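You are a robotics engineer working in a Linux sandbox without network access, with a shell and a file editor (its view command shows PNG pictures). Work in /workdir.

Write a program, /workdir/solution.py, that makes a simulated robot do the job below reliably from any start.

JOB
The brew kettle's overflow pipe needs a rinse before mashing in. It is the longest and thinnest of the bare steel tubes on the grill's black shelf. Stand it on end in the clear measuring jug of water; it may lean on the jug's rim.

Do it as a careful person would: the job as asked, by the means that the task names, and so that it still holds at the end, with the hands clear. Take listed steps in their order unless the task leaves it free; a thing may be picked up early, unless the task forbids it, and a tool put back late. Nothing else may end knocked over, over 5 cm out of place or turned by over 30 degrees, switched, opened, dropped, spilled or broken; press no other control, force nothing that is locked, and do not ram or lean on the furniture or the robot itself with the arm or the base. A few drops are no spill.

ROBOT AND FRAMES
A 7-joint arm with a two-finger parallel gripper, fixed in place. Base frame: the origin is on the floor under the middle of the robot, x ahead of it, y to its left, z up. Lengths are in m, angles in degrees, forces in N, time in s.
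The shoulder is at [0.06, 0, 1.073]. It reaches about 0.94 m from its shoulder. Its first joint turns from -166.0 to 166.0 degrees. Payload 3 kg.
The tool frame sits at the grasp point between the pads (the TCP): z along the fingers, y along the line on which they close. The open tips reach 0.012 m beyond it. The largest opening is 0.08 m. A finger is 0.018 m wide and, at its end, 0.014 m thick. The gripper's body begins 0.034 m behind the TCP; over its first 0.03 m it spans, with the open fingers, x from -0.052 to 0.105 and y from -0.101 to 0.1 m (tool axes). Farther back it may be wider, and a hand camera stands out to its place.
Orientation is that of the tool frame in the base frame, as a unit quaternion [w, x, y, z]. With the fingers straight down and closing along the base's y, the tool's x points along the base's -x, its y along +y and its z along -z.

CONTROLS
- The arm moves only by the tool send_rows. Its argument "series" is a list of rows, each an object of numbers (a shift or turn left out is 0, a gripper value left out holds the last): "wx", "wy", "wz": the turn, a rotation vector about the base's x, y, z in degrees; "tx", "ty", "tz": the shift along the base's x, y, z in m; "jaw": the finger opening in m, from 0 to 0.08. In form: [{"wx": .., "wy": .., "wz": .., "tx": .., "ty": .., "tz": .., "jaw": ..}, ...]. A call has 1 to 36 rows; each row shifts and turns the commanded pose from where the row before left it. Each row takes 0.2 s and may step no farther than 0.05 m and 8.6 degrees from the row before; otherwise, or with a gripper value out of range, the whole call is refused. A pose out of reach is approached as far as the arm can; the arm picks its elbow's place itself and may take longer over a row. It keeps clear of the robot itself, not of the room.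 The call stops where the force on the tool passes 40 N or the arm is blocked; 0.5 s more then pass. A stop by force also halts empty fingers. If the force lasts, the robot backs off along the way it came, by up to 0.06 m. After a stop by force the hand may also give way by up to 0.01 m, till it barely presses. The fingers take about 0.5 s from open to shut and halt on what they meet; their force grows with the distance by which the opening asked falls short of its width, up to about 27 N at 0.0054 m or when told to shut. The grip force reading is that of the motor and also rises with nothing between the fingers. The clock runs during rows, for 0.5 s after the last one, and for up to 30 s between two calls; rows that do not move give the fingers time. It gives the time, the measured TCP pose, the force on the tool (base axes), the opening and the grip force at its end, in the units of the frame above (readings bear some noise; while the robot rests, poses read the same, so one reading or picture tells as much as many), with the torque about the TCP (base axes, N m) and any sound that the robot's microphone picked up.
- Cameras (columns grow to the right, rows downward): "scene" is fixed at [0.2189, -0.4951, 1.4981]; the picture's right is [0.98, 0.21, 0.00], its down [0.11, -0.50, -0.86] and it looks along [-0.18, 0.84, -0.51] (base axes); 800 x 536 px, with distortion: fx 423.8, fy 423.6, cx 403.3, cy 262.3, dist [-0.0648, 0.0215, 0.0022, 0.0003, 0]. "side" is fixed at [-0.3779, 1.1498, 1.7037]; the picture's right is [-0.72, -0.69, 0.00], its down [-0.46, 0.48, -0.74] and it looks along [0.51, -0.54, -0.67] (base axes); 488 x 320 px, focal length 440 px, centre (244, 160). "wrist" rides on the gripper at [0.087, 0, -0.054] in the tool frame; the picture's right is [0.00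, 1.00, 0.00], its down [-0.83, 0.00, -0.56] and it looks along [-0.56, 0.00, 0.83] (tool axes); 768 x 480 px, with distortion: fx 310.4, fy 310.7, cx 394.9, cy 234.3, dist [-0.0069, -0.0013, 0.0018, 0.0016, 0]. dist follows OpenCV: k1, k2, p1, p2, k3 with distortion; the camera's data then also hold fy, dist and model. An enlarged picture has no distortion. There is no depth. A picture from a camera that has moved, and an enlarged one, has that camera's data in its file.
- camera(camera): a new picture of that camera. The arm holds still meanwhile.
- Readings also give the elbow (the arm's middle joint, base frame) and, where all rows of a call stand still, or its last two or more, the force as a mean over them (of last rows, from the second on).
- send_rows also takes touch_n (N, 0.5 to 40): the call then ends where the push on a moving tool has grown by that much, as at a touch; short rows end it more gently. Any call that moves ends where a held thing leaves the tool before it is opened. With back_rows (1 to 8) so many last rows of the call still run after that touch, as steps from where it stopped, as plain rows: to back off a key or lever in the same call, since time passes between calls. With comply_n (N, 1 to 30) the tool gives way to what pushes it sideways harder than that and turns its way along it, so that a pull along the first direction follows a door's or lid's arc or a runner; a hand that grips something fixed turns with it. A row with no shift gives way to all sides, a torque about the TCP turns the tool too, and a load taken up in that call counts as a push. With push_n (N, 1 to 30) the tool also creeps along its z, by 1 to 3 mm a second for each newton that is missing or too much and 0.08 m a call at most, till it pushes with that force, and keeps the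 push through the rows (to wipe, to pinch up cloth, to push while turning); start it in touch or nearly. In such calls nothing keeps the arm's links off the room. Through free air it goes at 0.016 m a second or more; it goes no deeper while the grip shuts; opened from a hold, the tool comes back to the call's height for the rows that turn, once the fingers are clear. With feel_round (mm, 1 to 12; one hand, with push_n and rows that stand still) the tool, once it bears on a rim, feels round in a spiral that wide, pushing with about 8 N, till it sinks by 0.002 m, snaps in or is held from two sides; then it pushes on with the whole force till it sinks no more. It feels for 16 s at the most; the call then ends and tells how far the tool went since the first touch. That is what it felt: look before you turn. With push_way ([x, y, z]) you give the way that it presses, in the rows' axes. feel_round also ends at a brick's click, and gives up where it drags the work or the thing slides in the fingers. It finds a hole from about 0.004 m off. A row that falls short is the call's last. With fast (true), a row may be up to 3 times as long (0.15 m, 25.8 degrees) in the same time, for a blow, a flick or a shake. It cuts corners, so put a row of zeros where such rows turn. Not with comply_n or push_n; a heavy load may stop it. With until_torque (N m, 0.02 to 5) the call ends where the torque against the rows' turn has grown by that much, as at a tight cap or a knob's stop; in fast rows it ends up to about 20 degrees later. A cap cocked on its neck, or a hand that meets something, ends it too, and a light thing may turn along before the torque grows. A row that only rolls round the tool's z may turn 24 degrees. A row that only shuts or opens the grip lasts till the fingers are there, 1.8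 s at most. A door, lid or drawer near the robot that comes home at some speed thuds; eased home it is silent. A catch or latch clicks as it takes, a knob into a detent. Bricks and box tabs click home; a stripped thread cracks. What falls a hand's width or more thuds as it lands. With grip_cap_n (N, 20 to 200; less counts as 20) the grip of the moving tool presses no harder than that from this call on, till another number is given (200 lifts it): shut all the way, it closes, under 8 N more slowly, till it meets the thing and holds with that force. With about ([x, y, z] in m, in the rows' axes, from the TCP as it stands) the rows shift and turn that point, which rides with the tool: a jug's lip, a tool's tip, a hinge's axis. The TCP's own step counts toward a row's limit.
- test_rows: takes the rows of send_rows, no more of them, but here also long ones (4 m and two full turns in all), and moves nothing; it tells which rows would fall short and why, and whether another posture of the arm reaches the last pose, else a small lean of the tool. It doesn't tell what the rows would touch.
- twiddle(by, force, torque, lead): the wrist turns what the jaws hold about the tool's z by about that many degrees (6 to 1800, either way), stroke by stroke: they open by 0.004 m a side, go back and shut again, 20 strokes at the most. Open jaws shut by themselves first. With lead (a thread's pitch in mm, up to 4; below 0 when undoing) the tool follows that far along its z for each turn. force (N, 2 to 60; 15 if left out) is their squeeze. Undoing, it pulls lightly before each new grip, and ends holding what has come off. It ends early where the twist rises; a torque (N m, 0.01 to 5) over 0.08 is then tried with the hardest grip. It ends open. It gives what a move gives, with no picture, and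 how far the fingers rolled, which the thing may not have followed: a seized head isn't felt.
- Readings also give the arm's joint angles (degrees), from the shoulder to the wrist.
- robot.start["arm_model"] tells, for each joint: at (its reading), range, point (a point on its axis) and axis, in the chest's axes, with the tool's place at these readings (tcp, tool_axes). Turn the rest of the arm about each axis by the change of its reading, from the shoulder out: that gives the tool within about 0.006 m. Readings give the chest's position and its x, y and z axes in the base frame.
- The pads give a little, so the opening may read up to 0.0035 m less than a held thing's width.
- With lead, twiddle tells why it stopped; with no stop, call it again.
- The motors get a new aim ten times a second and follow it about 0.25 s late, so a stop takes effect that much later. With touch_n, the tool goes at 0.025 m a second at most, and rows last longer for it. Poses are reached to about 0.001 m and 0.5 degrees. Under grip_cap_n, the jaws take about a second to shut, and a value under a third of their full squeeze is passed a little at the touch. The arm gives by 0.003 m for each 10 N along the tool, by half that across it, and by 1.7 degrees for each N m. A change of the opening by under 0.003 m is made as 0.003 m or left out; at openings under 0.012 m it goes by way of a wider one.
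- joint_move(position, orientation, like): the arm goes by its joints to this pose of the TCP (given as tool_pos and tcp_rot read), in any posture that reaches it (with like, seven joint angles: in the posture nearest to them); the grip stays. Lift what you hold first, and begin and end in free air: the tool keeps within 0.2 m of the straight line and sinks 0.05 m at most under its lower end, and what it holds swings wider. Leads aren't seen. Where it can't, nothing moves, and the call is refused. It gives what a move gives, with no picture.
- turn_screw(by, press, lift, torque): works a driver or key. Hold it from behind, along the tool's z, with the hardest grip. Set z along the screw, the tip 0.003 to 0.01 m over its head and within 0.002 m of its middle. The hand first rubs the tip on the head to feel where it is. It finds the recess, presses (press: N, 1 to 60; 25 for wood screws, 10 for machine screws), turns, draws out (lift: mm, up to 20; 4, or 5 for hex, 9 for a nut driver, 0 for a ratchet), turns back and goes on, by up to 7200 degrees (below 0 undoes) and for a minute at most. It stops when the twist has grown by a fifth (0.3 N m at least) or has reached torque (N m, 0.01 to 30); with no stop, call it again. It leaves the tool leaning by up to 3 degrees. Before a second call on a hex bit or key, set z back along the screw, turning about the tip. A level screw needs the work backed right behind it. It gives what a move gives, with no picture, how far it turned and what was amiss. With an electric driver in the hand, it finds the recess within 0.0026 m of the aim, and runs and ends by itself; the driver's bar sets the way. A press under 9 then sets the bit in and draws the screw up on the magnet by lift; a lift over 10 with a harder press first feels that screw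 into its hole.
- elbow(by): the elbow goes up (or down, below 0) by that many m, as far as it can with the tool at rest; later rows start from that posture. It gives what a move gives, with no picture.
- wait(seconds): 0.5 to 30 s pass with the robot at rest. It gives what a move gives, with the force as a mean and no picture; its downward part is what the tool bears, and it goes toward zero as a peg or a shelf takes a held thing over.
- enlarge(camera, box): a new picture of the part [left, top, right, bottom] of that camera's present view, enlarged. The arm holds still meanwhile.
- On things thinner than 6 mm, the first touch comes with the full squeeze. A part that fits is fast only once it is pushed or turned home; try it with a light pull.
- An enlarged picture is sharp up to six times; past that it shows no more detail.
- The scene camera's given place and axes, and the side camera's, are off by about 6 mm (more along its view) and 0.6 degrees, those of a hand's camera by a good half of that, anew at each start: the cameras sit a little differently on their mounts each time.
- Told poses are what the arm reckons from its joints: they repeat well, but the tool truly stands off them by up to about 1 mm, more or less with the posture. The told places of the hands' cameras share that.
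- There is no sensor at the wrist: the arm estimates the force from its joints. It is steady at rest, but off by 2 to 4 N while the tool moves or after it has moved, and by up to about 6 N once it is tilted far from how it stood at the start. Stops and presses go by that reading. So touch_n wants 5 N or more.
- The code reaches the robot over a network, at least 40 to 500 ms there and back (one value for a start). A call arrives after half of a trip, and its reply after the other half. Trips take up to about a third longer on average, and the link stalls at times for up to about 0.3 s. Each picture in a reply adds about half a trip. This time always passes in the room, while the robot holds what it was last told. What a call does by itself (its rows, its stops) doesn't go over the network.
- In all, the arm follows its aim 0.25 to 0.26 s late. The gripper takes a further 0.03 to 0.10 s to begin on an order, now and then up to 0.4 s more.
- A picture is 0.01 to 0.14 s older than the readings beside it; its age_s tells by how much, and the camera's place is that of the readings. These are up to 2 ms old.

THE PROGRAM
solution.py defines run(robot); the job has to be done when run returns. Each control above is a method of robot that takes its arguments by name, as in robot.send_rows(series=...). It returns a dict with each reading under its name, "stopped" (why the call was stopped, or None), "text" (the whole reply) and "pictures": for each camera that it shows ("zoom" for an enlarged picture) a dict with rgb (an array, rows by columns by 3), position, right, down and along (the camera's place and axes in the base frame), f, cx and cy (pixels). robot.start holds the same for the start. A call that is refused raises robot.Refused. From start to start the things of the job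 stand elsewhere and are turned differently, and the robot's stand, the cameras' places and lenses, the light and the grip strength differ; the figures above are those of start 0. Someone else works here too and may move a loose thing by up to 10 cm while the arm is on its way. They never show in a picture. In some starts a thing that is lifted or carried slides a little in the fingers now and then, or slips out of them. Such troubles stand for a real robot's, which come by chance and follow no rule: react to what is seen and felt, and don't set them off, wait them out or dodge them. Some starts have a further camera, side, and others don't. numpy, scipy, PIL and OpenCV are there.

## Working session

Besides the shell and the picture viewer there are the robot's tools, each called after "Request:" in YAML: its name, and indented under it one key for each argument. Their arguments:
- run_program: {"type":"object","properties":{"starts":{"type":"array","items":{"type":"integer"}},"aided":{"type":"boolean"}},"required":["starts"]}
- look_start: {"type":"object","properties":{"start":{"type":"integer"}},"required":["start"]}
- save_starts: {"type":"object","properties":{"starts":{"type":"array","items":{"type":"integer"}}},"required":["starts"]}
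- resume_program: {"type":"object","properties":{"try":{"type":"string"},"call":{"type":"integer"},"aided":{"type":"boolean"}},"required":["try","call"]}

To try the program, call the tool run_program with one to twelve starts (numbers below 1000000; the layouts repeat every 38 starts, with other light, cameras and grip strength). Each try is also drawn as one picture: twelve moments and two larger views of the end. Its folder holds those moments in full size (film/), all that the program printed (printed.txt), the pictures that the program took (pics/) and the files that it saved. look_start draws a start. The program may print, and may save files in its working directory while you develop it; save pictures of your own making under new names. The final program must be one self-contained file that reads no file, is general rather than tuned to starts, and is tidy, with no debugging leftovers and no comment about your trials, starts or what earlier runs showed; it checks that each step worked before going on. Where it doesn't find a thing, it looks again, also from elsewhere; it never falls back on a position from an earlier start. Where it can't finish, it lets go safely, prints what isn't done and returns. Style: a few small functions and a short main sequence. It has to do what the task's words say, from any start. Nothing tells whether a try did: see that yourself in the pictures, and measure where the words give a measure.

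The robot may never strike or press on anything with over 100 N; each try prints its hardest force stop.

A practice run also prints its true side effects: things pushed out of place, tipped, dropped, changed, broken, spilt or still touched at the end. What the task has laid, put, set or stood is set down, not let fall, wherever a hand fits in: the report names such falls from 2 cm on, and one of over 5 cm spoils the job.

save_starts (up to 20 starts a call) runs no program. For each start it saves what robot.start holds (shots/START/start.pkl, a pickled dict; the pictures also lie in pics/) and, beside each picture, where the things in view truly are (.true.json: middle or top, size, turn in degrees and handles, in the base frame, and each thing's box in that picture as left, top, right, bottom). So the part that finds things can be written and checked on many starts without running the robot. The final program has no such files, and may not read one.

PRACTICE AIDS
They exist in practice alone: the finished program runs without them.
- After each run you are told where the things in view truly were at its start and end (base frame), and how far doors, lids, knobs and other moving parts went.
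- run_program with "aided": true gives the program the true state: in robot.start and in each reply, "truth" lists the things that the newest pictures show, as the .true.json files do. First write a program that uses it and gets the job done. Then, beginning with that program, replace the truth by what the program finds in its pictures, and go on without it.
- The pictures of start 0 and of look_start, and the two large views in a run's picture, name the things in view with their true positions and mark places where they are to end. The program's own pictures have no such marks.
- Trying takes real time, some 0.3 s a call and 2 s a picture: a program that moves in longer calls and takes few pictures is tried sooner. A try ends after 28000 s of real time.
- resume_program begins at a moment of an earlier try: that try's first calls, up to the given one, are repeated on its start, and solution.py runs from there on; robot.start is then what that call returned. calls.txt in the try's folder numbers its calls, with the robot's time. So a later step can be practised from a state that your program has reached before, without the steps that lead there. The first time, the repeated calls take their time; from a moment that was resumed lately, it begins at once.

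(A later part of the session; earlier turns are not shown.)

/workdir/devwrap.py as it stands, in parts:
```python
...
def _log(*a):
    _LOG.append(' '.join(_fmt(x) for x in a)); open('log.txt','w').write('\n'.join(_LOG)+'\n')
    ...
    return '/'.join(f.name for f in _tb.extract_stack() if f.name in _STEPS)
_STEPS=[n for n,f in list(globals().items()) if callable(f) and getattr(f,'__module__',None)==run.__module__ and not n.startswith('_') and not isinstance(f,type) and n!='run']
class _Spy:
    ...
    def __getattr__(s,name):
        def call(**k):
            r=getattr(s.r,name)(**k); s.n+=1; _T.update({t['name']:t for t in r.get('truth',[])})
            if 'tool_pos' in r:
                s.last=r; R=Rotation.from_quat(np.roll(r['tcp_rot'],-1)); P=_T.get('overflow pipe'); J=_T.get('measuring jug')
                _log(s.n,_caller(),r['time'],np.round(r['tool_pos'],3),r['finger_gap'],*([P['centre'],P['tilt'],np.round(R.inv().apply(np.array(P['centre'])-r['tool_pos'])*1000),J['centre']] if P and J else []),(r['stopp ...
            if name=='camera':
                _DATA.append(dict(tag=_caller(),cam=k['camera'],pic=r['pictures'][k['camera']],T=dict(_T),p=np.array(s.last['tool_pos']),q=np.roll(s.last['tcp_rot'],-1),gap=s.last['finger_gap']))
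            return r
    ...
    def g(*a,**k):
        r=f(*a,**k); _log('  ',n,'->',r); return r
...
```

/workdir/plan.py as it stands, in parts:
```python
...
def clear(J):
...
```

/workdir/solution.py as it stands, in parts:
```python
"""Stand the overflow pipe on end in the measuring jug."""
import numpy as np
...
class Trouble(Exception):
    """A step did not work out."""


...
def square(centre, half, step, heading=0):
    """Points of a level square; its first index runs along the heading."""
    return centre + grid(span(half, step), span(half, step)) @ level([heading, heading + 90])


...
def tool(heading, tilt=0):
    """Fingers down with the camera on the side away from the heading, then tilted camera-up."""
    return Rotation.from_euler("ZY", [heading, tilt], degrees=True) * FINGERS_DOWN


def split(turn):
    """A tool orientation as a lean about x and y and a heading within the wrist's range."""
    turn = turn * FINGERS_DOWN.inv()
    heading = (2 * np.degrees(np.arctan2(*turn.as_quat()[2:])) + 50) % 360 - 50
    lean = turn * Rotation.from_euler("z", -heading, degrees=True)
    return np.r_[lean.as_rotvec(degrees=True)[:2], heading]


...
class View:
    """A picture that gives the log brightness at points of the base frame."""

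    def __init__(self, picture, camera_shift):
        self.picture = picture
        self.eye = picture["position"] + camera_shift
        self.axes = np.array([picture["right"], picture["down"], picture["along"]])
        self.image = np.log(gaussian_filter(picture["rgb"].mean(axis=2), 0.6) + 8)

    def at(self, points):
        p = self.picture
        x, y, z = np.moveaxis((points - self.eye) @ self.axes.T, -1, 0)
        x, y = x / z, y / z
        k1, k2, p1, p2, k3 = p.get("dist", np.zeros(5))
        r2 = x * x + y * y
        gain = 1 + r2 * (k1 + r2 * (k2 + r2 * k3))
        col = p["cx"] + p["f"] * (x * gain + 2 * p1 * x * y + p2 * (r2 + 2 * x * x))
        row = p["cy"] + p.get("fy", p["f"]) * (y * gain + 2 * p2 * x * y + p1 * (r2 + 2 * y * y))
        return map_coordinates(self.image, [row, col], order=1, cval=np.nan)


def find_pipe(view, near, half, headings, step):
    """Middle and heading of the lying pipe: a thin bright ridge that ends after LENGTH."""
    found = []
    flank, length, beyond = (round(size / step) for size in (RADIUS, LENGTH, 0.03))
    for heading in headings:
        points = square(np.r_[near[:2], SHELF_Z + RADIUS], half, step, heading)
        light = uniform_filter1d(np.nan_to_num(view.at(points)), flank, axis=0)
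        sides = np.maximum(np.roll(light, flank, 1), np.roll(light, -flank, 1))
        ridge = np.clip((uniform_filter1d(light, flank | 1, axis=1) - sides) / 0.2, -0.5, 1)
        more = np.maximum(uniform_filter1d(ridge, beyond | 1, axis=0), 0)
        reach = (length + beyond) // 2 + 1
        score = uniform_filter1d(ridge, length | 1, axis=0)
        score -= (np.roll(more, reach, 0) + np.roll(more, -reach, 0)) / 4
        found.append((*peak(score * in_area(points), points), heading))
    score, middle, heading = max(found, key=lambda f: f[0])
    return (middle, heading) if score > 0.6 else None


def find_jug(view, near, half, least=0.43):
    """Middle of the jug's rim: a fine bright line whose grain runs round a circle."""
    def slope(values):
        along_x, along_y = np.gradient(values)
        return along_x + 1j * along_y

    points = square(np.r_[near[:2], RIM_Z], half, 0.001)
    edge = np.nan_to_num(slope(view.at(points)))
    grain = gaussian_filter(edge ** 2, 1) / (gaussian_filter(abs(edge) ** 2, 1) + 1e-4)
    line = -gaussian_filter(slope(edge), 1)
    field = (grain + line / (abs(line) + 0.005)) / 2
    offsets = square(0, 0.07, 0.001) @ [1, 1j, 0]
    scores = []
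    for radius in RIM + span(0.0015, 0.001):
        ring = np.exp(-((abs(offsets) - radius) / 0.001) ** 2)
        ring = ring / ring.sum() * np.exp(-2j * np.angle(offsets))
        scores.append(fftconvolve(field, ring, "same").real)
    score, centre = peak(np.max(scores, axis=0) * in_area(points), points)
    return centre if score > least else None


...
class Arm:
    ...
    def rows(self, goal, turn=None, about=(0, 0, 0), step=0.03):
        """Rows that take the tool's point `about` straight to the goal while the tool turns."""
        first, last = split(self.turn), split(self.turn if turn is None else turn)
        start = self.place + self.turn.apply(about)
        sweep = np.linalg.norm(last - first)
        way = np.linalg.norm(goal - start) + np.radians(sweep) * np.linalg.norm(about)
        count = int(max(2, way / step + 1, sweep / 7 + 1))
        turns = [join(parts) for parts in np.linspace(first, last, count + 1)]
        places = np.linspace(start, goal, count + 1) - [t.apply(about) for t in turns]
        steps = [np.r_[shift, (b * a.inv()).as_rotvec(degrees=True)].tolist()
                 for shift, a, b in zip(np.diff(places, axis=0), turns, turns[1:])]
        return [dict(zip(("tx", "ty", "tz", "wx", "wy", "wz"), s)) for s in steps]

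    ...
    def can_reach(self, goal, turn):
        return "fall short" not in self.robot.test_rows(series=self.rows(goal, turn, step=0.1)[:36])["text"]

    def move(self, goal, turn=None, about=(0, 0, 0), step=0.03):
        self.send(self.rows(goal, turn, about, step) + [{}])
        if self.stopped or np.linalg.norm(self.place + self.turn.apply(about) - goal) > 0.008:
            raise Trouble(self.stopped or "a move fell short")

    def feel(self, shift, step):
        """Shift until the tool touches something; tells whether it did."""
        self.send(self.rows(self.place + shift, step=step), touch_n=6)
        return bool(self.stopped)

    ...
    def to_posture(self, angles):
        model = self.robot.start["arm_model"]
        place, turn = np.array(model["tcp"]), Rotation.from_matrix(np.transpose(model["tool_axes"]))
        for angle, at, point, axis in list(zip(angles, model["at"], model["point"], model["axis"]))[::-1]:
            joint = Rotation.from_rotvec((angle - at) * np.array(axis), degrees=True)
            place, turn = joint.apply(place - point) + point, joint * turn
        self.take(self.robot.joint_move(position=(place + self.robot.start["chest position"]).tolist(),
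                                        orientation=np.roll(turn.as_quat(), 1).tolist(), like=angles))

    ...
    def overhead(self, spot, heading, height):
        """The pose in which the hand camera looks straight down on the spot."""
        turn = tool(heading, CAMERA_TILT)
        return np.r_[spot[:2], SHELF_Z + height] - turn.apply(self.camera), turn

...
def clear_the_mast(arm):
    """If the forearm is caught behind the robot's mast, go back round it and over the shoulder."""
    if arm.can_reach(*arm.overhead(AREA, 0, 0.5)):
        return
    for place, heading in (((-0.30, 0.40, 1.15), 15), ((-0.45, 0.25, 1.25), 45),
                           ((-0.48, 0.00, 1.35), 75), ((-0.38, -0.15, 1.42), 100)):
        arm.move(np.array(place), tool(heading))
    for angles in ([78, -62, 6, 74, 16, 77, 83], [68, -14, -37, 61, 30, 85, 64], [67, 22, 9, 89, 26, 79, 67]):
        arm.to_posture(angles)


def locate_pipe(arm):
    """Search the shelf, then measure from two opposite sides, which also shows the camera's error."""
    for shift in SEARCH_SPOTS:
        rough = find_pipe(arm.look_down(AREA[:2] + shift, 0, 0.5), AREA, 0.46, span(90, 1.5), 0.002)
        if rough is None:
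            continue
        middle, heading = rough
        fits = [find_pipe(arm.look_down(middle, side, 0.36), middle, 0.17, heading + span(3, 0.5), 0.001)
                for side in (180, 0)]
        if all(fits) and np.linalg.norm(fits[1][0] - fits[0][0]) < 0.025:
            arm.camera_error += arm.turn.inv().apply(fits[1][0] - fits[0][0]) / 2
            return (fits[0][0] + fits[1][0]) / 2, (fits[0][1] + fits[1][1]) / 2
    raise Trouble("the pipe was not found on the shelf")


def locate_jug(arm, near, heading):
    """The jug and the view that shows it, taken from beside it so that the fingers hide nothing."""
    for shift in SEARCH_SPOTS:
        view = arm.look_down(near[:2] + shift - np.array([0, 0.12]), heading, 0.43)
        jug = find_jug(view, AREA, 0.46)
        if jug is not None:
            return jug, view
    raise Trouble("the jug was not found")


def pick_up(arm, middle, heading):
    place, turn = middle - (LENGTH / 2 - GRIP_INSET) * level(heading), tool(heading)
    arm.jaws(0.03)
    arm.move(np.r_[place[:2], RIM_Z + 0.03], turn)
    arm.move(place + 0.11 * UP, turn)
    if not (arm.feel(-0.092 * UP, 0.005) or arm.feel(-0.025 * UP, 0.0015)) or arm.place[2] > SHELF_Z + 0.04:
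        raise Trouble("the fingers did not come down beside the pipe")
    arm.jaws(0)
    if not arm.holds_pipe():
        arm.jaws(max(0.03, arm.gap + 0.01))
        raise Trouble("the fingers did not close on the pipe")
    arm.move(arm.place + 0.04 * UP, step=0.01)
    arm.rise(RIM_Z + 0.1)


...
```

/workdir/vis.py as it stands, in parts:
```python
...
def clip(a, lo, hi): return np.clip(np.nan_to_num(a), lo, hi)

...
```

```bash
cd /workdir && cp final.py final_v1.py && cat > final.py <<'E'
"""Stand the overflow pipe on end in the measuring jug."""
import numpy as np
from scipy.ndimage import gaussian_filter, map_coordinates, uniform_filter1d
from scipy.signal import fftconvolve
from scipy.spatial.transform import Rotation

# Sizes in m, angles in degrees.
SHELF_Z = 0.69
AREA, AREA_HALF = np.array([0.18, 0.66, SHELF_Z]), np.array([0.21, 0.40])  # where to search
SEARCH_SPOTS = AREA[:2] + np.array([(0, 0), (0, -0.12), (0.04, 0.06), (-0.08, 0)])
GRILL_X = 0.35                    # the hand stays short of this
LENGTH, RADIUS = 0.22, 0.006      # the pipe
RIM, RIM_Z = 0.0585, SHELF_Z + 0.145
FLOOR_Z = SHELF_Z + 0.005         # inside the jug
CARRY_Z = RIM_Z + 0.1             # a level pipe passes over the jug
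CLEAR_Z = RIM_Z + LENGTH + 0.015  # a hanging one does, too
GRIP_INSET = 0.023                # from the pipe's end to the middle of the fingers
LEAN, LEAN_TO = 23, -90           # the pipe is set down leaning so far, towards that heading,
FOOT_OFFSET = 0.014               # with its foot past the jug's middle so that it cannot roll
APPROACH = 20                     # heading of the fingers at the jug
CAMERA_TILT = 34                  # between the fingers and the hand camera's view
ATTEMPTS = 5
UP = np.array([0.0, 0.0, 1.0])
FINGERS_DOWN = Rotation.from_euler("y", 180, degrees=True)


class Trouble(Exception):
    """A step did not work out."""


# ---------------------------------------------------------------- geometry

def unit(v):
    return v / np.linalg.norm(v, axis=-1, keepdims=True)


def level(heading):
    a = np.radians(heading)
    return np.stack([np.cos(a), np.sin(a), 0 * a], axis=-1)


def span(half, step):
    return np.arange(-half, half + step / 2, step)


def grid(*axes):
    return np.stack(np.meshgrid(*axes, indexing="ij"), axis=-1)


def square(centre, half, step, heading=0):
    """Points of a level square; its first index runs along the heading."""
    return centre + grid(span(half, step), span(half, step)) @ level([heading, heading + 90])


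def in_area(points):
    return (abs(points - AREA)[..., :2] < AREA_HALF).all(axis=-1)


def peak(score, places):
    best = np.unravel_index(score.argmax(), score.shape)
    return score[best], places[best]


def tool(heading, tilt=0):
    """Fingers down with the camera on the side away from the heading, then tilted camera-up."""
    return Rotation.from_euler("ZY", [heading, tilt], degrees=True) * FINGERS_DOWN


def split(turn):
    """A tool orientation as a lean about x and y and a heading within the wrist's range."""
    turn = turn * FINGERS_DOWN.inv()
    heading = (2 * np.degrees(np.arctan2(*turn.as_quat()[2:])) + 50) % 360 - 50
    lean = turn * Rotation.from_euler("z", -heading, degrees=True)
    return np.r_[lean.as_rotvec(degrees=True)[:2], heading]


def join(parts):
    return Rotation.from_rotvec(parts * [1, 1, 0], degrees=True) * tool(parts[2])


def held_way(droop):
    """The way from the fingers to the held pipe's free end, in the tool's axes."""
    return level(180 - droop)[..., [0, 2, 1]]


# ---------------------------------------------------------------- seeing

class View:
    """A picture that gives the log brightness at points of the base frame."""

    def __init__(self, picture, camera_shift):
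        self.picture = picture
        self.eye = picture["position"] + camera_shift
        self.axes = np.array([picture["right"], picture["down"], picture["along"]])
        self.image = np.log(gaussian_filter(picture["rgb"].mean(axis=2), 0.6) + 8)

    def at(self, points):
        p = self.picture
        x, y, z = np.moveaxis((points - self.eye) @ self.axes.T, -1, 0)
        x, y = x / z, y / z
        k1, k2, p1, p2, k3 = p.get("dist", np.zeros(5))
        r2 = x * x + y * y
        gain = 1 + r2 * (k1 + r2 * (k2 + r2 * k3))
        col = p["cx"] + p["f"] * (x * gain + 2 * p1 * x * y + p2 * (r2 + 2 * x * x))
        row = p["cy"] + p.get("fy", p["f"]) * (y * gain + 2 * p2 * x * y + p1 * (r2 + 2 * y * y))
        return map_coordinates(self.image, [row, col], order=1, cval=np.nan)


def find_pipe(view, near, half, headings, step):
    """Middle and heading of the lying pipe: a thin bright ridge that ends after LENGTH."""
    found = []
    flank, length, beyond = (round(size / step) for size in (RADIUS, LENGTH, 0.03))
    for heading in headings:
        points = square(np.r_[near[:2], SHELF_Z + RADIUS], half, step, heading)
        light = uniform_filter1d(np.nan_to_num(view.at(points)), flank, axis=0)
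        sides = np.maximum(np.roll(light, flank, 1), np.roll(light, -flank, 1))
        ridge = np.clip((uniform_filter1d(light, flank | 1, axis=1) - sides) / 0.2, -0.5, 1)
        more = np.maximum(uniform_filter1d(ridge, beyond | 1, axis=0), 0)
        reach = (length + beyond) // 2 + 1
        score = uniform_filter1d(ridge, length | 1, axis=0)
        score -= (np.roll(more, reach, 0) + np.roll(more, -reach, 0)) / 4
        found.append((*peak(score * in_area(points), points), heading))
    score, middle, heading = max(found, key=lambda f: f[0])
    return (middle, heading) if score > 0.6 else None


def find_jug(view, near, half, least):
    """Middle of the jug's rim: a fine bright line whose grain runs round a circle."""
    def slope(values):
        along_x, along_y = np.gradient(values)
        return along_x + 1j * along_y

    points = square(np.r_[near[:2], RIM_Z], half + 0.07, 0.001)
    edge = np.nan_to_num(slope(view.at(points)))
    grain = gaussian_filter(edge ** 2, 1) / (gaussian_filter(abs(edge) ** 2, 1) + 1e-4)
    line = -gaussian_filter(slope(edge), 1)
    field = (grain + line / (abs(line) + 0.005)) / 2
    offsets = square(0, 0.07, 0.001) @ [1, 1j, 0]
    scores = []
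    for radius in RIM + span(0.0015, 0.001):
        ring = np.exp(-((abs(offsets) - radius) / 0.001) ** 2)
        ring = ring / ring.sum() * np.exp(-2j * np.angle(offsets))
        scores.append(fftconvolve(field, ring, "valid").real)
    centres = points[70:-70, 70:-70]
    score, centre = peak(np.max(scores, axis=0) * in_area(centres), centres)
    return centre if score > least else None


def find_droop(view, place, turn):
    """How far the pipe has swung in the fingers, from the ellipse of its bright end face."""
    def contrast(guesses):
        inset, y, z, droop = np.moveaxis(guesses[..., None, :], -1, 0)
        centre = np.stack([0 * y, y, z], axis=-1) - inset[..., None] * held_way(droop)
        cos, sin, _ = np.hsplit(level(np.arange(0, 360, 10)), 3)
        spokes = cos * [0, 1, 0] + sin * held_way(droop + 90)
        bore, face, outside = (view.at(place + (centre + share * RADIUS * spokes) @ turn.as_matrix().T)
                               for share in (0.73, 0.92, 1.1))
        return np.nan_to_num(np.tanh((face - bore) / 1.5) + np.tanh((face - outside) / 1.5) / 2).mean(axis=-1)

    guesses = grid(GRIP_INSET + span(0.02, 0.001), span(0.012, 0.001), [RADIUS], np.arange(-10, 50, 10))
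    for scale in 0.8 ** np.arange(13):
        score, best = peak(contrast(guesses), guesses)
        guesses = best + grid(*[span(scale, scale / 2)] * 4) * [0.002, 0.0006, 0.002, 6]
    return best[3] if score > 0.65 and best[3] < 30 else None


def pipe_stands_in(view, jug):
    """Whether both edges of a tube run from the jug's floor up over its rim, seen from above."""
    heading, aside, past = np.moveaxis(grid(np.arange(0, 360, 1.5), span(0.024, 0.002), [0, 0.015, 0.03]), -1, 0)
    foot = np.r_[jug[:2], FLOOR_Z] + aside[..., None] * level(heading + 90) - past[..., None] * level(heading)
    way = unit(jug + (RIM - RADIUS) * level(heading) - foot)[..., None, :]
    axis = foot[..., None, :] + way * np.linspace(0.05, LENGTH - 0.01, 30)[:, None]
    side = RADIUS * unit(np.cross(way, axis - view.eye))
    edges = [abs(view.at(axis + 0.75 * out) - view.at(axis + 1.25 * out)) for out in (side, -side)]
    score = np.tanh(np.nan_to_num(np.minimum(*edges)) / 0.2).mean(axis=-1).max()
    return score > 0.5


# ---------------------------------------------------------------- moving

class Arm:
    def __init__(self, robot):
        self.robot = robot
        self.take(robot.start)
        self.camera = self.turn.inv().apply(robot.start["pictures"]["wrist"]["position"] - self.place)
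        self.camera_error = np.zeros(3)
        self.last_grip = None

    def take(self, reply):
        self.place = np.array(reply["tool_pos"])
        self.turn = Rotation.from_quat(np.roll(reply["tcp_rot"], -1))
        self.gap = reply["finger_gap"]
        self.stopped = reply.get("stopped")

    def holds_pipe(self):
        return self.last_grip is not None and abs(self.gap - 2 * RADIUS) < 0.0025

    def rows(self, goal, turn=None, about=(0, 0, 0), step=0.03):
        """Rows that take the tool's point `about` straight to the goal while the tool turns."""
        first, last = split(self.turn), split(self.turn if turn is None else turn)
        start = self.place + self.turn.apply(about)
        sweep = np.linalg.norm(last - first)
        way = np.linalg.norm(goal - start) + np.radians(sweep) * np.linalg.norm(about)
        count = int(max(2, way / step + 1, sweep / 7 + 1))
        turns = [join(parts) for parts in np.linspace(first, last, count + 1)]
        places = np.linspace(start, goal, count + 1) - [t.apply(about) for t in turns]
        steps = [np.r_[shift, (b * a.inv()).as_rotvec(degrees=True)].tolist()
                 for shift, a, b in zip(np.diff(places, axis=0), turns, turns[1:])]
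        return [dict(zip(("tx", "ty", "tz", "wx", "wy", "wz"), s)) for s in steps]

    def send(self, rows, **options):
        for i in range(0, len(rows), 36):
            self.take(self.robot.send_rows(series=rows[i:i + 36], **options))
            if self.stopped:
                break

    def can_reach(self, goal, turn):
        return "fall short" not in self.robot.test_rows(series=self.rows(goal, turn, step=0.1)[:36])["text"]

    def move(self, goal, turn=None, about=(0, 0, 0), step=0.03, slack=0.008):
        self.send(self.rows(goal, turn, about, step) + [{}])
        if self.stopped or np.linalg.norm(self.place + self.turn.apply(about) - goal) > slack:
            raise Trouble(self.stopped or "a move fell short")

    def feel(self, shift, step):
        """Shift until the tool touches something; tells whether it did."""
        self.send(self.rows(self.place + shift, step=step), touch_n=6)
        return bool(self.stopped)

    def jaws(self, *openings):
        self.send([row for opening in openings for row in ({"jaw": opening}, {})])

    def rise(self, height):
        if self.place[2] < height - 0.005:
            self.move(np.r_[self.place[:2], height], step=0.02, slack=0.02)

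    def to_posture(self, angles):
        model = self.robot.start["arm_model"]
        place, turn = np.array(model["tcp"]), Rotation.from_matrix(np.transpose(model["tool_axes"]))
        for angle, at, point, axis in list(zip(angles, model["at"], model["point"], model["axis"]))[::-1]:
            joint = Rotation.from_rotvec((angle - at) * np.array(axis), degrees=True)
            place, turn = joint.apply(place - point) + point, joint * turn
        self.take(self.robot.joint_move(position=(place + self.robot.start["chest position"]).tolist(),
                                        orientation=np.roll(turn.as_quat(), 1).tolist(), like=angles))
        if self.stopped:
            raise Trouble(self.stopped)

    def look(self):
        picture = self.robot.camera(camera="wrist")["pictures"]["wrist"]
        return View(picture, -self.turn.apply(self.camera_error))

    def overhead(self, spot, heading, height):
        """The pose in which the hand camera looks straight down on the spot."""
        turn = tool(heading, CAMERA_TILT)
        return np.r_[spot[:2], SHELF_Z + height] - turn.apply(self.camera), turn

    def look_down(self, spot, heading, height):
        self.move(*self.overhead(spot, heading, height), slack=0.15)
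        return self.look()


# ---------------------------------------------------------------- steps

def clear_the_mast(arm):
    """If the forearm is caught behind the robot's mast, go back round it and over the shoulder."""
    if arm.can_reach(*arm.overhead(AREA, 0, 0.43)):
        return
    for place, heading in (((-0.30, 0.40, 1.15), 15), ((-0.45, 0.25, 1.25), 45),
                           ((-0.48, 0.00, 1.35), 75), ((-0.38, -0.15, 1.42), 100)):
        arm.move(np.array(place), tool(heading), slack=0.05)
    for angles in ([78, -62, 6, 74, 16, 77, 83], [68, -14, -37, 61, 30, 85, 64], [67, 22, 9, 89, 26, 79, 67]):
        arm.to_posture(angles)


def locate_jug(arm, heading):
    for spot in SEARCH_SPOTS:
        jug = find_jug(arm.look_down(spot, heading, 0.43), AREA, 0.4, least=0.43)
        if jug is not None:
            return jug
    raise Trouble("the jug was not found")


def locate_pipe(arm):
    """Search the shelf, then measure from two opposite sides, which also shows the camera's error."""
    for spot in SEARCH_SPOTS:
        rough = find_pipe(arm.look_down(spot, 0, 0.5), AREA, 0.46, span(90, 1.5), 0.002)
        if rough is None:
            continue
        middle, heading = rough
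        spot = min(middle[0], GRILL_X - 0.12), middle[1]
        fits = [find_pipe(arm.look_down(spot, side, 0.36), middle, 0.17, heading + span(3, 0.5), 0.001)
                for side in (180, 0)]
        if all(fits) and np.linalg.norm(fits[1][0] - fits[0][0]) < 0.025:
            arm.camera_error += arm.turn.inv().apply(fits[1][0] - fits[0][0]) / 2
            return (fits[0][0] + fits[1][0]) / 2, (fits[0][1] + fits[1][1]) / 2
    raise Trouble("the pipe was not found on the shelf")


def possible_grips(arm, middle, heading, jug):
    """The pipe's ends that the hand can get at: those clear of the jug first, then the nearer one."""
    grips = []
    for way in (heading, heading + 180):
        place, turn = middle - (LENGTH / 2 - GRIP_INSET) * level(way), tool(way)
        hand = place + turn.apply([(0, -0.07, 0), (0, 0, 0), (0, 0.07, 0), (0.07, 0, 0)])
        crowded = np.linalg.norm((hand - jug)[:, :2], axis=1).min() < RIM + 0.035
        if hand[:, 0].max() + 0.035 < GRILL_X and arm.can_reach(place, turn):
            grips.append(((crowded, place[0]), (place, turn)))
    if not grips:
        raise Trouble("neither end of the pipe is in reach")
    return [grip for _, grip in sorted(grips, key=lambda g: g[0])]


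def come_down(arm, place, turn):
    """Lower the fingers by touch until they meet the shelf."""
    arm.move(np.r_[place[:2], CARRY_Z], turn)
    arm.move(place + 0.11 * UP, turn)
    if not (arm.feel(-0.092 * UP, 0.005) or arm.feel(-0.025 * UP, 0.0015)) or arm.place[2] > SHELF_Z + 0.04:
        raise Trouble("the fingers did not come down to the shelf")


def pick_up(arm, attempt):
    arm.jaws(0.08)
    jug = locate_jug(arm, 0)
    grips = possible_grips(arm, *locate_pipe(arm), jug)
    arm.last_grip = grips[attempt // 2 % len(grips)]
    arm.jaws(0.03)
    come_down(arm, *arm.last_grip)
    arm.jaws(0)
    if not arm.holds_pipe():
        arm.jaws(0.03)
        raise Trouble("the fingers did not close on the pipe")
    arm.move(arm.place + 0.04 * UP, step=0.01)
    arm.rise(CARRY_Z)


def lay_back(arm):
    come_down(arm, *arm.last_grip)
    arm.jaws(0.02, 0.03)
    arm.rise(CARRY_Z)


def hang_over(arm, foot, down, droop):
    """Hold the pipe along `down` with its free end above the rim, straight over the foot."""
    tip = RADIUS * UP + (LENGTH - GRIP_INSET) * held_way(droop)
    turn = Rotation.align_vectors([down, level(APPROACH - 90)], [held_way(droop), (0, 1, 0)], weights=[1e4, 1])[0]
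    arm.move(foot + 0.175 * UP - 0.015 * down, turn, about=tip)
    return tip


def stand_in_jug(arm):
    jug = locate_jug(arm, 180)
    foot = np.r_[jug[:2], FLOOR_Z] - FOOT_OFFSET * level(LEAN_TO)
    down = -unit(UP + np.tan(np.radians(LEAN)) * level(LEAN_TO))
    hang_over(arm, foot, down, 0)
    droop = find_droop(arm.look(), arm.place, arm.turn)
    if droop is None:
        lay_back(arm)
        raise Trouble("the pipe did not sit well in the fingers")
    tip = hang_over(arm, foot, down, droop)
    touched = arm.feel(-0.175 * UP, 0.005) or arm.feel(0.04 * down, 0.002)
    if not touched or not arm.holds_pipe() or (arm.place + arm.turn.apply(tip))[2] > FLOOR_Z + 0.018:
        raise Trouble("the pipe was not set on the jug's floor")
    arm.move(arm.place - 0.002 * down)
    if find_jug(arm.look(), jug, 0.012, least=0.19) is None:
        raise Trouble("the jug is no longer where it was")
    arm.jaws(0.016, 0.022, 0.028, 0.036, 0.05)
    arm.move(arm.place - 0.06 * arm.turn.apply(UP), step=0.015)
    arm.rise(CLEAR_Z)


def check_result(arm):
    jug = locate_jug(arm, 180)
    if not pipe_stands_in(arm.look_down(jug, 180, 0.43), jug):
        raise Trouble("no pipe is seen standing in the jug")


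def worked(step, arm, *args):
    """Run a step; after a trouble, report it and lift the hand clear."""
    try:
        step(arm, *args)
        return True
    except (Trouble, arm.robot.Refused) as trouble:
        print(f"{step.__name__}: {trouble}")
        arm.send(arm.rows(np.r_[arm.place[:2], max(arm.place[2], CLEAR_Z)], step=0.015))
        return False


def run(robot):
    arm = Arm(robot)
    worked(clear_the_mast, arm)
    for attempt in range(ATTEMPTS):
        if arm.holds_pipe() or worked(pick_up, arm, attempt):
            worked(stand_in_jug, arm)
        if not arm.holds_pipe() and worked(check_result, arm):
            print("Done: the pipe stands in the jug.")
            return
    if arm.holds_pipe():
        worked(lay_back, arm)
    print("Not done: the pipe does not stand in the jug.")
E
cat > build.py <<'E'
import sys,re
src=open('final.py').read()
# expose the scores in the development log
src=src.replace("    return (middle, heading) if score >","    _log('    score',score)\n    return (middle, heading) if score >")
src=src.replace("    return centre if score >","    _log('    score',score)\n    return centre if score >")
src=src.replace("    return best[3] if score >","    _log('    score',score,best)\n    return best[3] if score >")
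src=src.replace("    return score > 0.5","    _log('    score',score)\n    return score > 0.5")
extra=''.join(open(f).read() for f in sys.argv[1:])
open('solution.py','w').write(src+open('devwrap.py').read()+extra)
E
sed -i "s/not isinstance(f,type) and n!='run'/not isinstance(f,type) and n not in ('run','worked')/" devwrap.py
python3 build.py && python3 -c "import solution"
```

```text
(no output)
```

Request:
run_program:
  starts: [2,105,106,107]
  aided: true

```text
start 2: the program ran to its end; ended at 79 s after 36 calls; force stops 0; side effects: none; picture: runs/020_start2/film.png
truly, at the start (base frame, m): overflow pipe middle [0.154, 0.588, 0.696], turned 74.0 degrees; measuring jug middle [0.284, 0.736, 0.762], turned 3.0 degrees
truly, at the end (base frame, m): overflow pipe middle [0.266, 0.704, 0.796], turned -48.0 degrees; measuring jug middle [0.284, 0.736, 0.762], turned 3.0 degrees; paper wad middle [0.261, 0.852, 0.715], turned -70.0 degrees; overflow inlet middle [0.133, 0.615, 0.703], turned -108.0 degrees; pipe collar middle [0.094, 0.662, 0.699], turned -112.0 degrees; pipe nut middle [0.082, 0.702, 0.694], turned -90.0 degrees; bagged spring middle [0.158, 0.498, 0.701], turned -173.0 degrees; brew sheet middle [0.139, 0.951, 0.69], its own corners [[-0.007, 1.049, 0.683], [0.008, 0.834, 0.684], [0.286, 0.853, 0.69], [0.27, 1.068, 0.69]], 100% lying open; spray bottle trigger middle [0.343, 0.331, 0.915], turned to -0.0 degrees (shut 0.0, open 20.0); tablet middle [0.106, 0.995, 0.695], turned -92.0 degrees; mash plate middle [0.169, 0.444, 0.696], turned -90.0 degrees
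truly, parts that move: spray bottle trigger turns from 0 (shut) to 20 (open) degrees: -0 at the start, -0 to -0 on the way, -0 at the end; tablet button slides from 0 (shut) to 1 (open) mm: -0 at the start, -0 to -0 on the way, -0 at the end; rear lid clip turns from 0 (shut) to 148 (open) degrees: -0 at the start, -0 to -0 on the way, -0 at the end; right lid clip turns from 0 (shut) to 148 (open) degrees: -0 at the start, -0 to -0 on the way, -0 at the end
Done: the pipe stands in the jug.

start 105: the program ran to its end; ended at 90 s after 36 calls; force stops 0; side effects: none; picture: runs/020_start105/film.png
truly, at the start (base frame, m): overflow pipe middle [0.154, 0.638, 0.696], turned 74.0 degrees; measuring jug middle [0.245, 0.78, 0.762], turned 0.0 degrees; grain bowl middle [-0.421, 0.551, 0.79], turned -75.0 degrees
truly, at the end (base frame, m): overflow pipe middle [0.227, 0.749, 0.796], turned -48.0 degrees; measuring jug middle [0.245, 0.78, 0.762], turned 0.0 degrees; pipe collar middle [0.094, 0.712, 0.699], turned -112.0 degrees; overflow inlet middle [0.133, 0.665, 0.703], turned -108.0 degrees; pipe nut middle [0.082, 0.752, 0.694], turned -90.0 degrees; paper wad middle [0.261, 0.902, 0.715], turned -70.0 degrees; bagged spring middle [0.158, 0.548, 0.701], turned -173.0 degrees; brew sheet middle [0.139, 1.001, 0.69], its own corners [[-0.007, 1.099, 0.683], [0.008, 0.884, 0.684], [0.286, 0.903, 0.69], [0.27, 1.118, 0.69]], 100% lying open; tablet middle [0.106, 1.045, 0.695], turned -92.0 degrees; mash plate middle [0.169, 0.494, 0.696], turned -90.0 degrees; spray bottle trigger middle [0.343, 0.381, 0.915], turned to -0.0 degrees (shut 0.0, open 20.0)
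truly, parts that move: spray bottle trigger turns from 0 (shut) to 20 (open) degrees: -0 at the start, -0 to -0 on the way, -0 at the end; tablet button slides from 0 (shut) to 1 (open) mm: -0 at the start, -0 to -0 on the way, -0 at the end; rear lid clip turns from 0 (shut) to 148 (open) degrees: -0 at the start, -0 to -0 on the way, -0 at the end; right lid clip turns from 0 (shut) to 148 (open) degrees: -0 at the start, -0 to -0 on the way, -0 at the end
Done: the pipe stands in the jug.

start 106: the program ran to its end; ended at 96 s after 43 calls; force stops 0; side effects: none; picture: runs/020_start106/film.png
truly, at the start (base frame, m): overflow pipe middle [0.154, 0.588, 0.696], turned 74.0 degrees; measuring jug middle [0.245, 0.73, 0.762], turned 0.0 degrees; grain bowl middle [-0.421, 0.501, 0.79], turned -75.0 degrees
truly, at the end (base frame, m): overflow pipe middle [0.226, 0.697, 0.797], turned -61.0 degrees; measuring jug middle [0.245, 0.73, 0.762], turned 0.0 degrees; overflow inlet middle [0.133, 0.615, 0.703], turned -107.0 degrees; pipe collar middle [0.094, 0.662, 0.699], turned -112.0 degrees; pipe nut middle [0.082, 0.702, 0.694], turned -90.0 degrees; paper wad middle [0.261, 0.852, 0.715], turned -70.0 degrees; bagged spring middle [0.158, 0.498, 0.701], turned -173.0 degrees; brew sheet middle [0.139, 0.951, 0.69], its own corners [[-0.007, 1.049, 0.683], [0.008, 0.834, 0.684], [0.286, 0.853, 0.69], [0.27, 1.068, 0.69]], 100% lying open; tablet middle [0.106, 0.995, 0.695], turned -92.0 degrees; mash plate middle [0.169, 0.444, 0.696], turned -90.0 degrees; spray bottle trigger middle [0.343, 0.331, 0.915], turned to -0.0 degrees (shut 0.0, open 20.0)
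truly, parts that move: spray bottle trigger turns from 0 (shut) to 20 (open) degrees: -0 at the start, -0 to -0 on the way, -0 at the end; tablet button slides from 0 (shut) to 1 (open) mm: -0 at the start, -0 to -0 on the way, -0 at the end; rear lid clip turns from 0 (shut) to 148 (open) degrees: -0 at the start, -0 to -0 on the way, -0 at the end; right lid clip turns from 0 (shut) to 148 (open) degrees: -0 at the start, -0 to -0 on the way, -0 at the end
Done: the pipe stands in the jug.

start 107: the program ran to its end; ended at 88 s after 36 calls; force stops 0; side effects: none; picture: runs/020_start107/film.png
truly, at the start (base frame, m): overflow pipe middle [0.154, 0.638, 0.696], turned 74.0 degrees; measuring jug middle [0.245, 0.78, 0.762], turned 0.0 degrees; spray bottle trigger middle [0.343, 0.381, 0.915], turned to -0.0 degrees (shut 0.0, open 20.0); spray bottle middle [0.338, 0.345, 0.825], turned -98.0 degrees
truly, at the end (base frame, m): overflow pipe middle [0.231, 0.751, 0.795], turned -51.0 degrees; measuring jug middle [0.245, 0.78, 0.762], turned 0.0 degrees; overflow inlet middle [0.133, 0.665, 0.703], turned -107.0 degrees; pipe collar middle [0.094, 0.712, 0.699], turned -112.0 degrees; pipe nut middle [0.082, 0.752, 0.694], turned -90.0 degrees; paper wad middle [0.261, 0.902, 0.715], turned -70.0 degrees; bagged spring middle [0.158, 0.548, 0.701], turned -173.0 degrees; brew sheet middle [0.139, 1.001, 0.69], its own corners [[-0.007, 1.099, 0.683], [0.008, 0.884, 0.684], [0.286, 0.903, 0.69], [0.27, 1.118, 0.69]], 100% lying open; tablet middle [0.106, 1.045, 0.695], turned -92.0 degrees; mash plate middle [0.169, 0.494, 0.696], turned -90.0 degrees; spray bottle trigger middle [0.343, 0.381, 0.915], turned to -0.0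 degrees (shut 0.0, open 20.0)
truly, parts that move: spray bottle trigger turns from 0 (shut) to 20 (open) degrees: -0 at the start, -0 to -0 on the way, -0 at the end; tablet button slides from 0 (shut) to 1 (open) mm: -0 at the start, -0 to -0 on the way, -0 at the end; rear lid clip turns from 0 (shut) to 148 (open) degrees: -0 at the start, -0 to -0 on the way, -0 at the end; right lid clip turns from 0 (shut) to 148 (open) degrees: -0 at the start, -0 to -0 on the way, -0 at the end
Done: the pipe stands in the jug.
```

```bash
cd /workdir && tail -32 runs/020_start107/log.txt | cut -c1-170; for d in runs/020*; do echo $d; grep -A1 "score" $d/log.txt | grep -v "^--" | tr '\n' ' ' | sed 's/  */ /g' ; echo; done
```

```text
   locate_pipe -> ([0.1543 0.6373 0.696 ] -16.0)
13 pick_up 28.2 [0.195 0.637 0.958] 0.0295 (0.154 0.638 0.696) 90 [-112.    1.  241.] (0.245 0.78 0.762)  
14 pick_up/come_down 30.4 [0.071 0.661 0.935] 0.0295 (0.154 0.638 0.696) 90 [-87.  -0. 239.] (0.245 0.78 0.762)  
15 pick_up/come_down 32.4 [0.071 0.662 0.806] 0.0295 (0.154 0.638 0.696) 90 [-87.   0. 109.] (0.245 0.78 0.762)  
16 pick_up/come_down 36.9 [0.071 0.662 0.715] 0.0295 (0.154 0.638 0.696) 90 [-87.  -0.  18.] (0.245 0.78 0.762)  
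17 pick_up/come_down 40.2 [0.071 0.662 0.702] 0.0295 (0.154 0.638 0.696) 90 [-86.  -0.   6.] (0.245 0.78 0.762) stopped in row 12: the force on the tool changed b 
18 pick_up 41.5 [0.071 0.662 0.702] 0.0112 (0.154 0.638 0.696) 90 [-86.  -0.   6.] (0.245 0.78 0.762)  
19 pick_up 43.5 [0.071 0.662 0.742] 0.0112 (0.154 0.638 0.735) 90 [-87.   0.   7.] (0.245 0.78 0.762)  
20 pick_up 46.4 [0.071 0.662 0.935] 0.0112 (0.154 0.637 0.928) 90 [-87.  -1.   7.] (0.245 0.78 0.762)  
21 stand_in_jug/locate_jug 53.2 [0.138 0.659 1.028] 0.0112 (0.069 0.66 0.975) 124 [-86.  -0.   6.] (0.245 0.78 0.762)  
    score 0.7544
   find_jug -> [0.23  0.778 0.835]
   locate_jug -> [0.23  0.778 0.835]
23 stand_in_jug/hang_over 58.7 [0.224 0.707 1.064] 0.0112 (0.23 0.743 0.986) 157 [-86.  -1.   7.] (0.245 0.78 0.762)  
    score 1.0588 [ 2.3000e-02  1.7000e-03  5.5000e-03 -2.1311e+00]
   find_droop -> -2.1311
25 stand_in_jug/hang_over 60.5 [0.224 0.707 1.064] 0.0112 (0.234 0.744 0.986) 156 [-86.   0.   7.] (0.245 0.78 0.762)  
26 stand_in_jug 68.5 [0.224 0.707 0.888] 0.0112 (0.234 0.744 0.81) 156 [-86.   0.   7.] (0.245 0.78 0.762)  
27 stand_in_jug 71.3 [0.225 0.714 0.874] 0.0112 (0.235 0.751 0.797) 156 [-86.   0.   7.] (0.245 0.78 0.762) stopped in row 10: the force on the tool changed b 
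28 stand_in_jug 72.7 [0.225 0.712 0.876] 0.0112 (0.234 0.749 0.798) 156 [-86.  -0.   7.] (0.245 0.78 0.762)  
    score 0.4128
   find_jug -> [0.23  0.779 0.835]
30 stand_in_jug 77.2 [0.225 0.712 0.876] 0.05 (0.231 0.751 0.795) 153 [-90.  -2.   4.] (0.245 0.78 0.762)  
31 stand_in_jug 79.2 [0.169 0.693 0.864] 0.05 (0.231 0.751 0.795) 153 [-89.  -2.  64.] (0.245 0.78 0.762)  
32 stand_in_jug 82.3 [0.169 0.692 1.071] 0.05 (0.231 0.751 0.795) 153 [-278.   72.   27.] (0.245 0.78 0.762)  
33 check_result/locate_jug 85.3 [0.138 0.661 1.028] 0.05 (0.231 0.751 0.795) 153 [-53. -89. 245.] (0.245 0.78 0.762)  
    score 0.678
   find_jug -> [0.23  0.778 0.835]
   locate_jug -> [0.23  0.778 0.835]
35 check_result 88.0 [0.187 0.777 1.027] 0.05 (0.231 0.751 0.795) 153 [-94.  26. 217.] (0.245 0.78 0.762)  
    score 0.8532
   pipe_stands_in -> True
runs/020_start105
 score 0.5559 find_jug -> [0.227 0.777 0.835] score 0.9307 find_pipe -> ([0.1563 0.6332 0.696 ] -15.0) score 0.9708 find_pipe -> ([0.1557 0.6386 0.696 ] -16.0) score 0.9831 find_pipe -> ([0.1518 0.6356 0.696 ] -16.5) score 0.7525 find_jug -> [0.227 0.779 0.835] score 1.1329 [ 0.0215 0.0013 0.0049 -0.9767] find_droop -> -0.9767 score 0.3715 find_jug -> [0.229 0.777 0.835] score 0.6795 find_jug -> [0.227 0.779 0.835] score 0.9519 pipe_stands_in -> True 
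runs/020_start106
 score 0.737 find_jug -> [0.232 0.728 0.835] score 0.9177 find_pipe -> ([0.1526 0.5887 0.696 ] -15.0) score 0.9394 find_pipe -> ([0.1516 0.5889 0.696 ] -16.5) score 0.9535 find_pipe -> ([0.1574 0.5872 0.696 ] -16.5) score 0.766 find_jug -> [0.228 0.728 0.835] score 1.1756 [ 1.80e-02 -1.00e-04 1.05e-02 9.74e-01] find_droop -> 0.974 score 0.41 find_jug -> [0.231 0.731 0.835] score 0.7224 find_jug -> [0.228 0.728 0.835] score 0.9132 pipe_stands_in -> True 
runs/020_start107
 score 0.5843 find_jug -> [0.231 0.777 0.835] score 0.9218 find_pipe -> ([0.151 0.6367 0.696 ] -15.0) score 0.9772 find_pipe -> ([0.1525 0.6384 0.696 ] -16.0) score 0.9766 find_pipe -> ([0.1561 0.6363 0.696 ] -16.0) score 0.7544 find_jug -> [0.23 0.778 0.835] score 1.0588 [ 2.3000e-02 1.7000e-03 5.5000e-03 -2.1311e+00] find_droop -> -2.1311 score 0.4128 find_jug -> [0.23 0.779 0.835] score 0.678 find_jug -> [0.23 0.778 0.835] score 0.8532 pipe_stands_in -> True 
runs/020_start2
 score 0.6672 find_jug -> [0.269 0.738 0.835] score 0.8338 find_pipe -> ([0.1536 0.5925 0.696 ] -15.0) score 0.8755 find_pipe -> ([0.1525 0.5845 0.696 ] -15.0) score 0.9122 find_pipe -> ([0.1524 0.5918 0.696 ] -15.5) score 0.7846 find_jug -> [0.267 0.736 0.835] score 0.9783 [ 0.0178 -0.0013 0.007 -0.9825] find_droop -> -0.9825 score 0.4419 find_jug -> [0.27 0.735 0.835] score 0.7254 find_jug -> [0.267 0.736 0.835] score 0.9059 pipe_stands_in -> True 
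```

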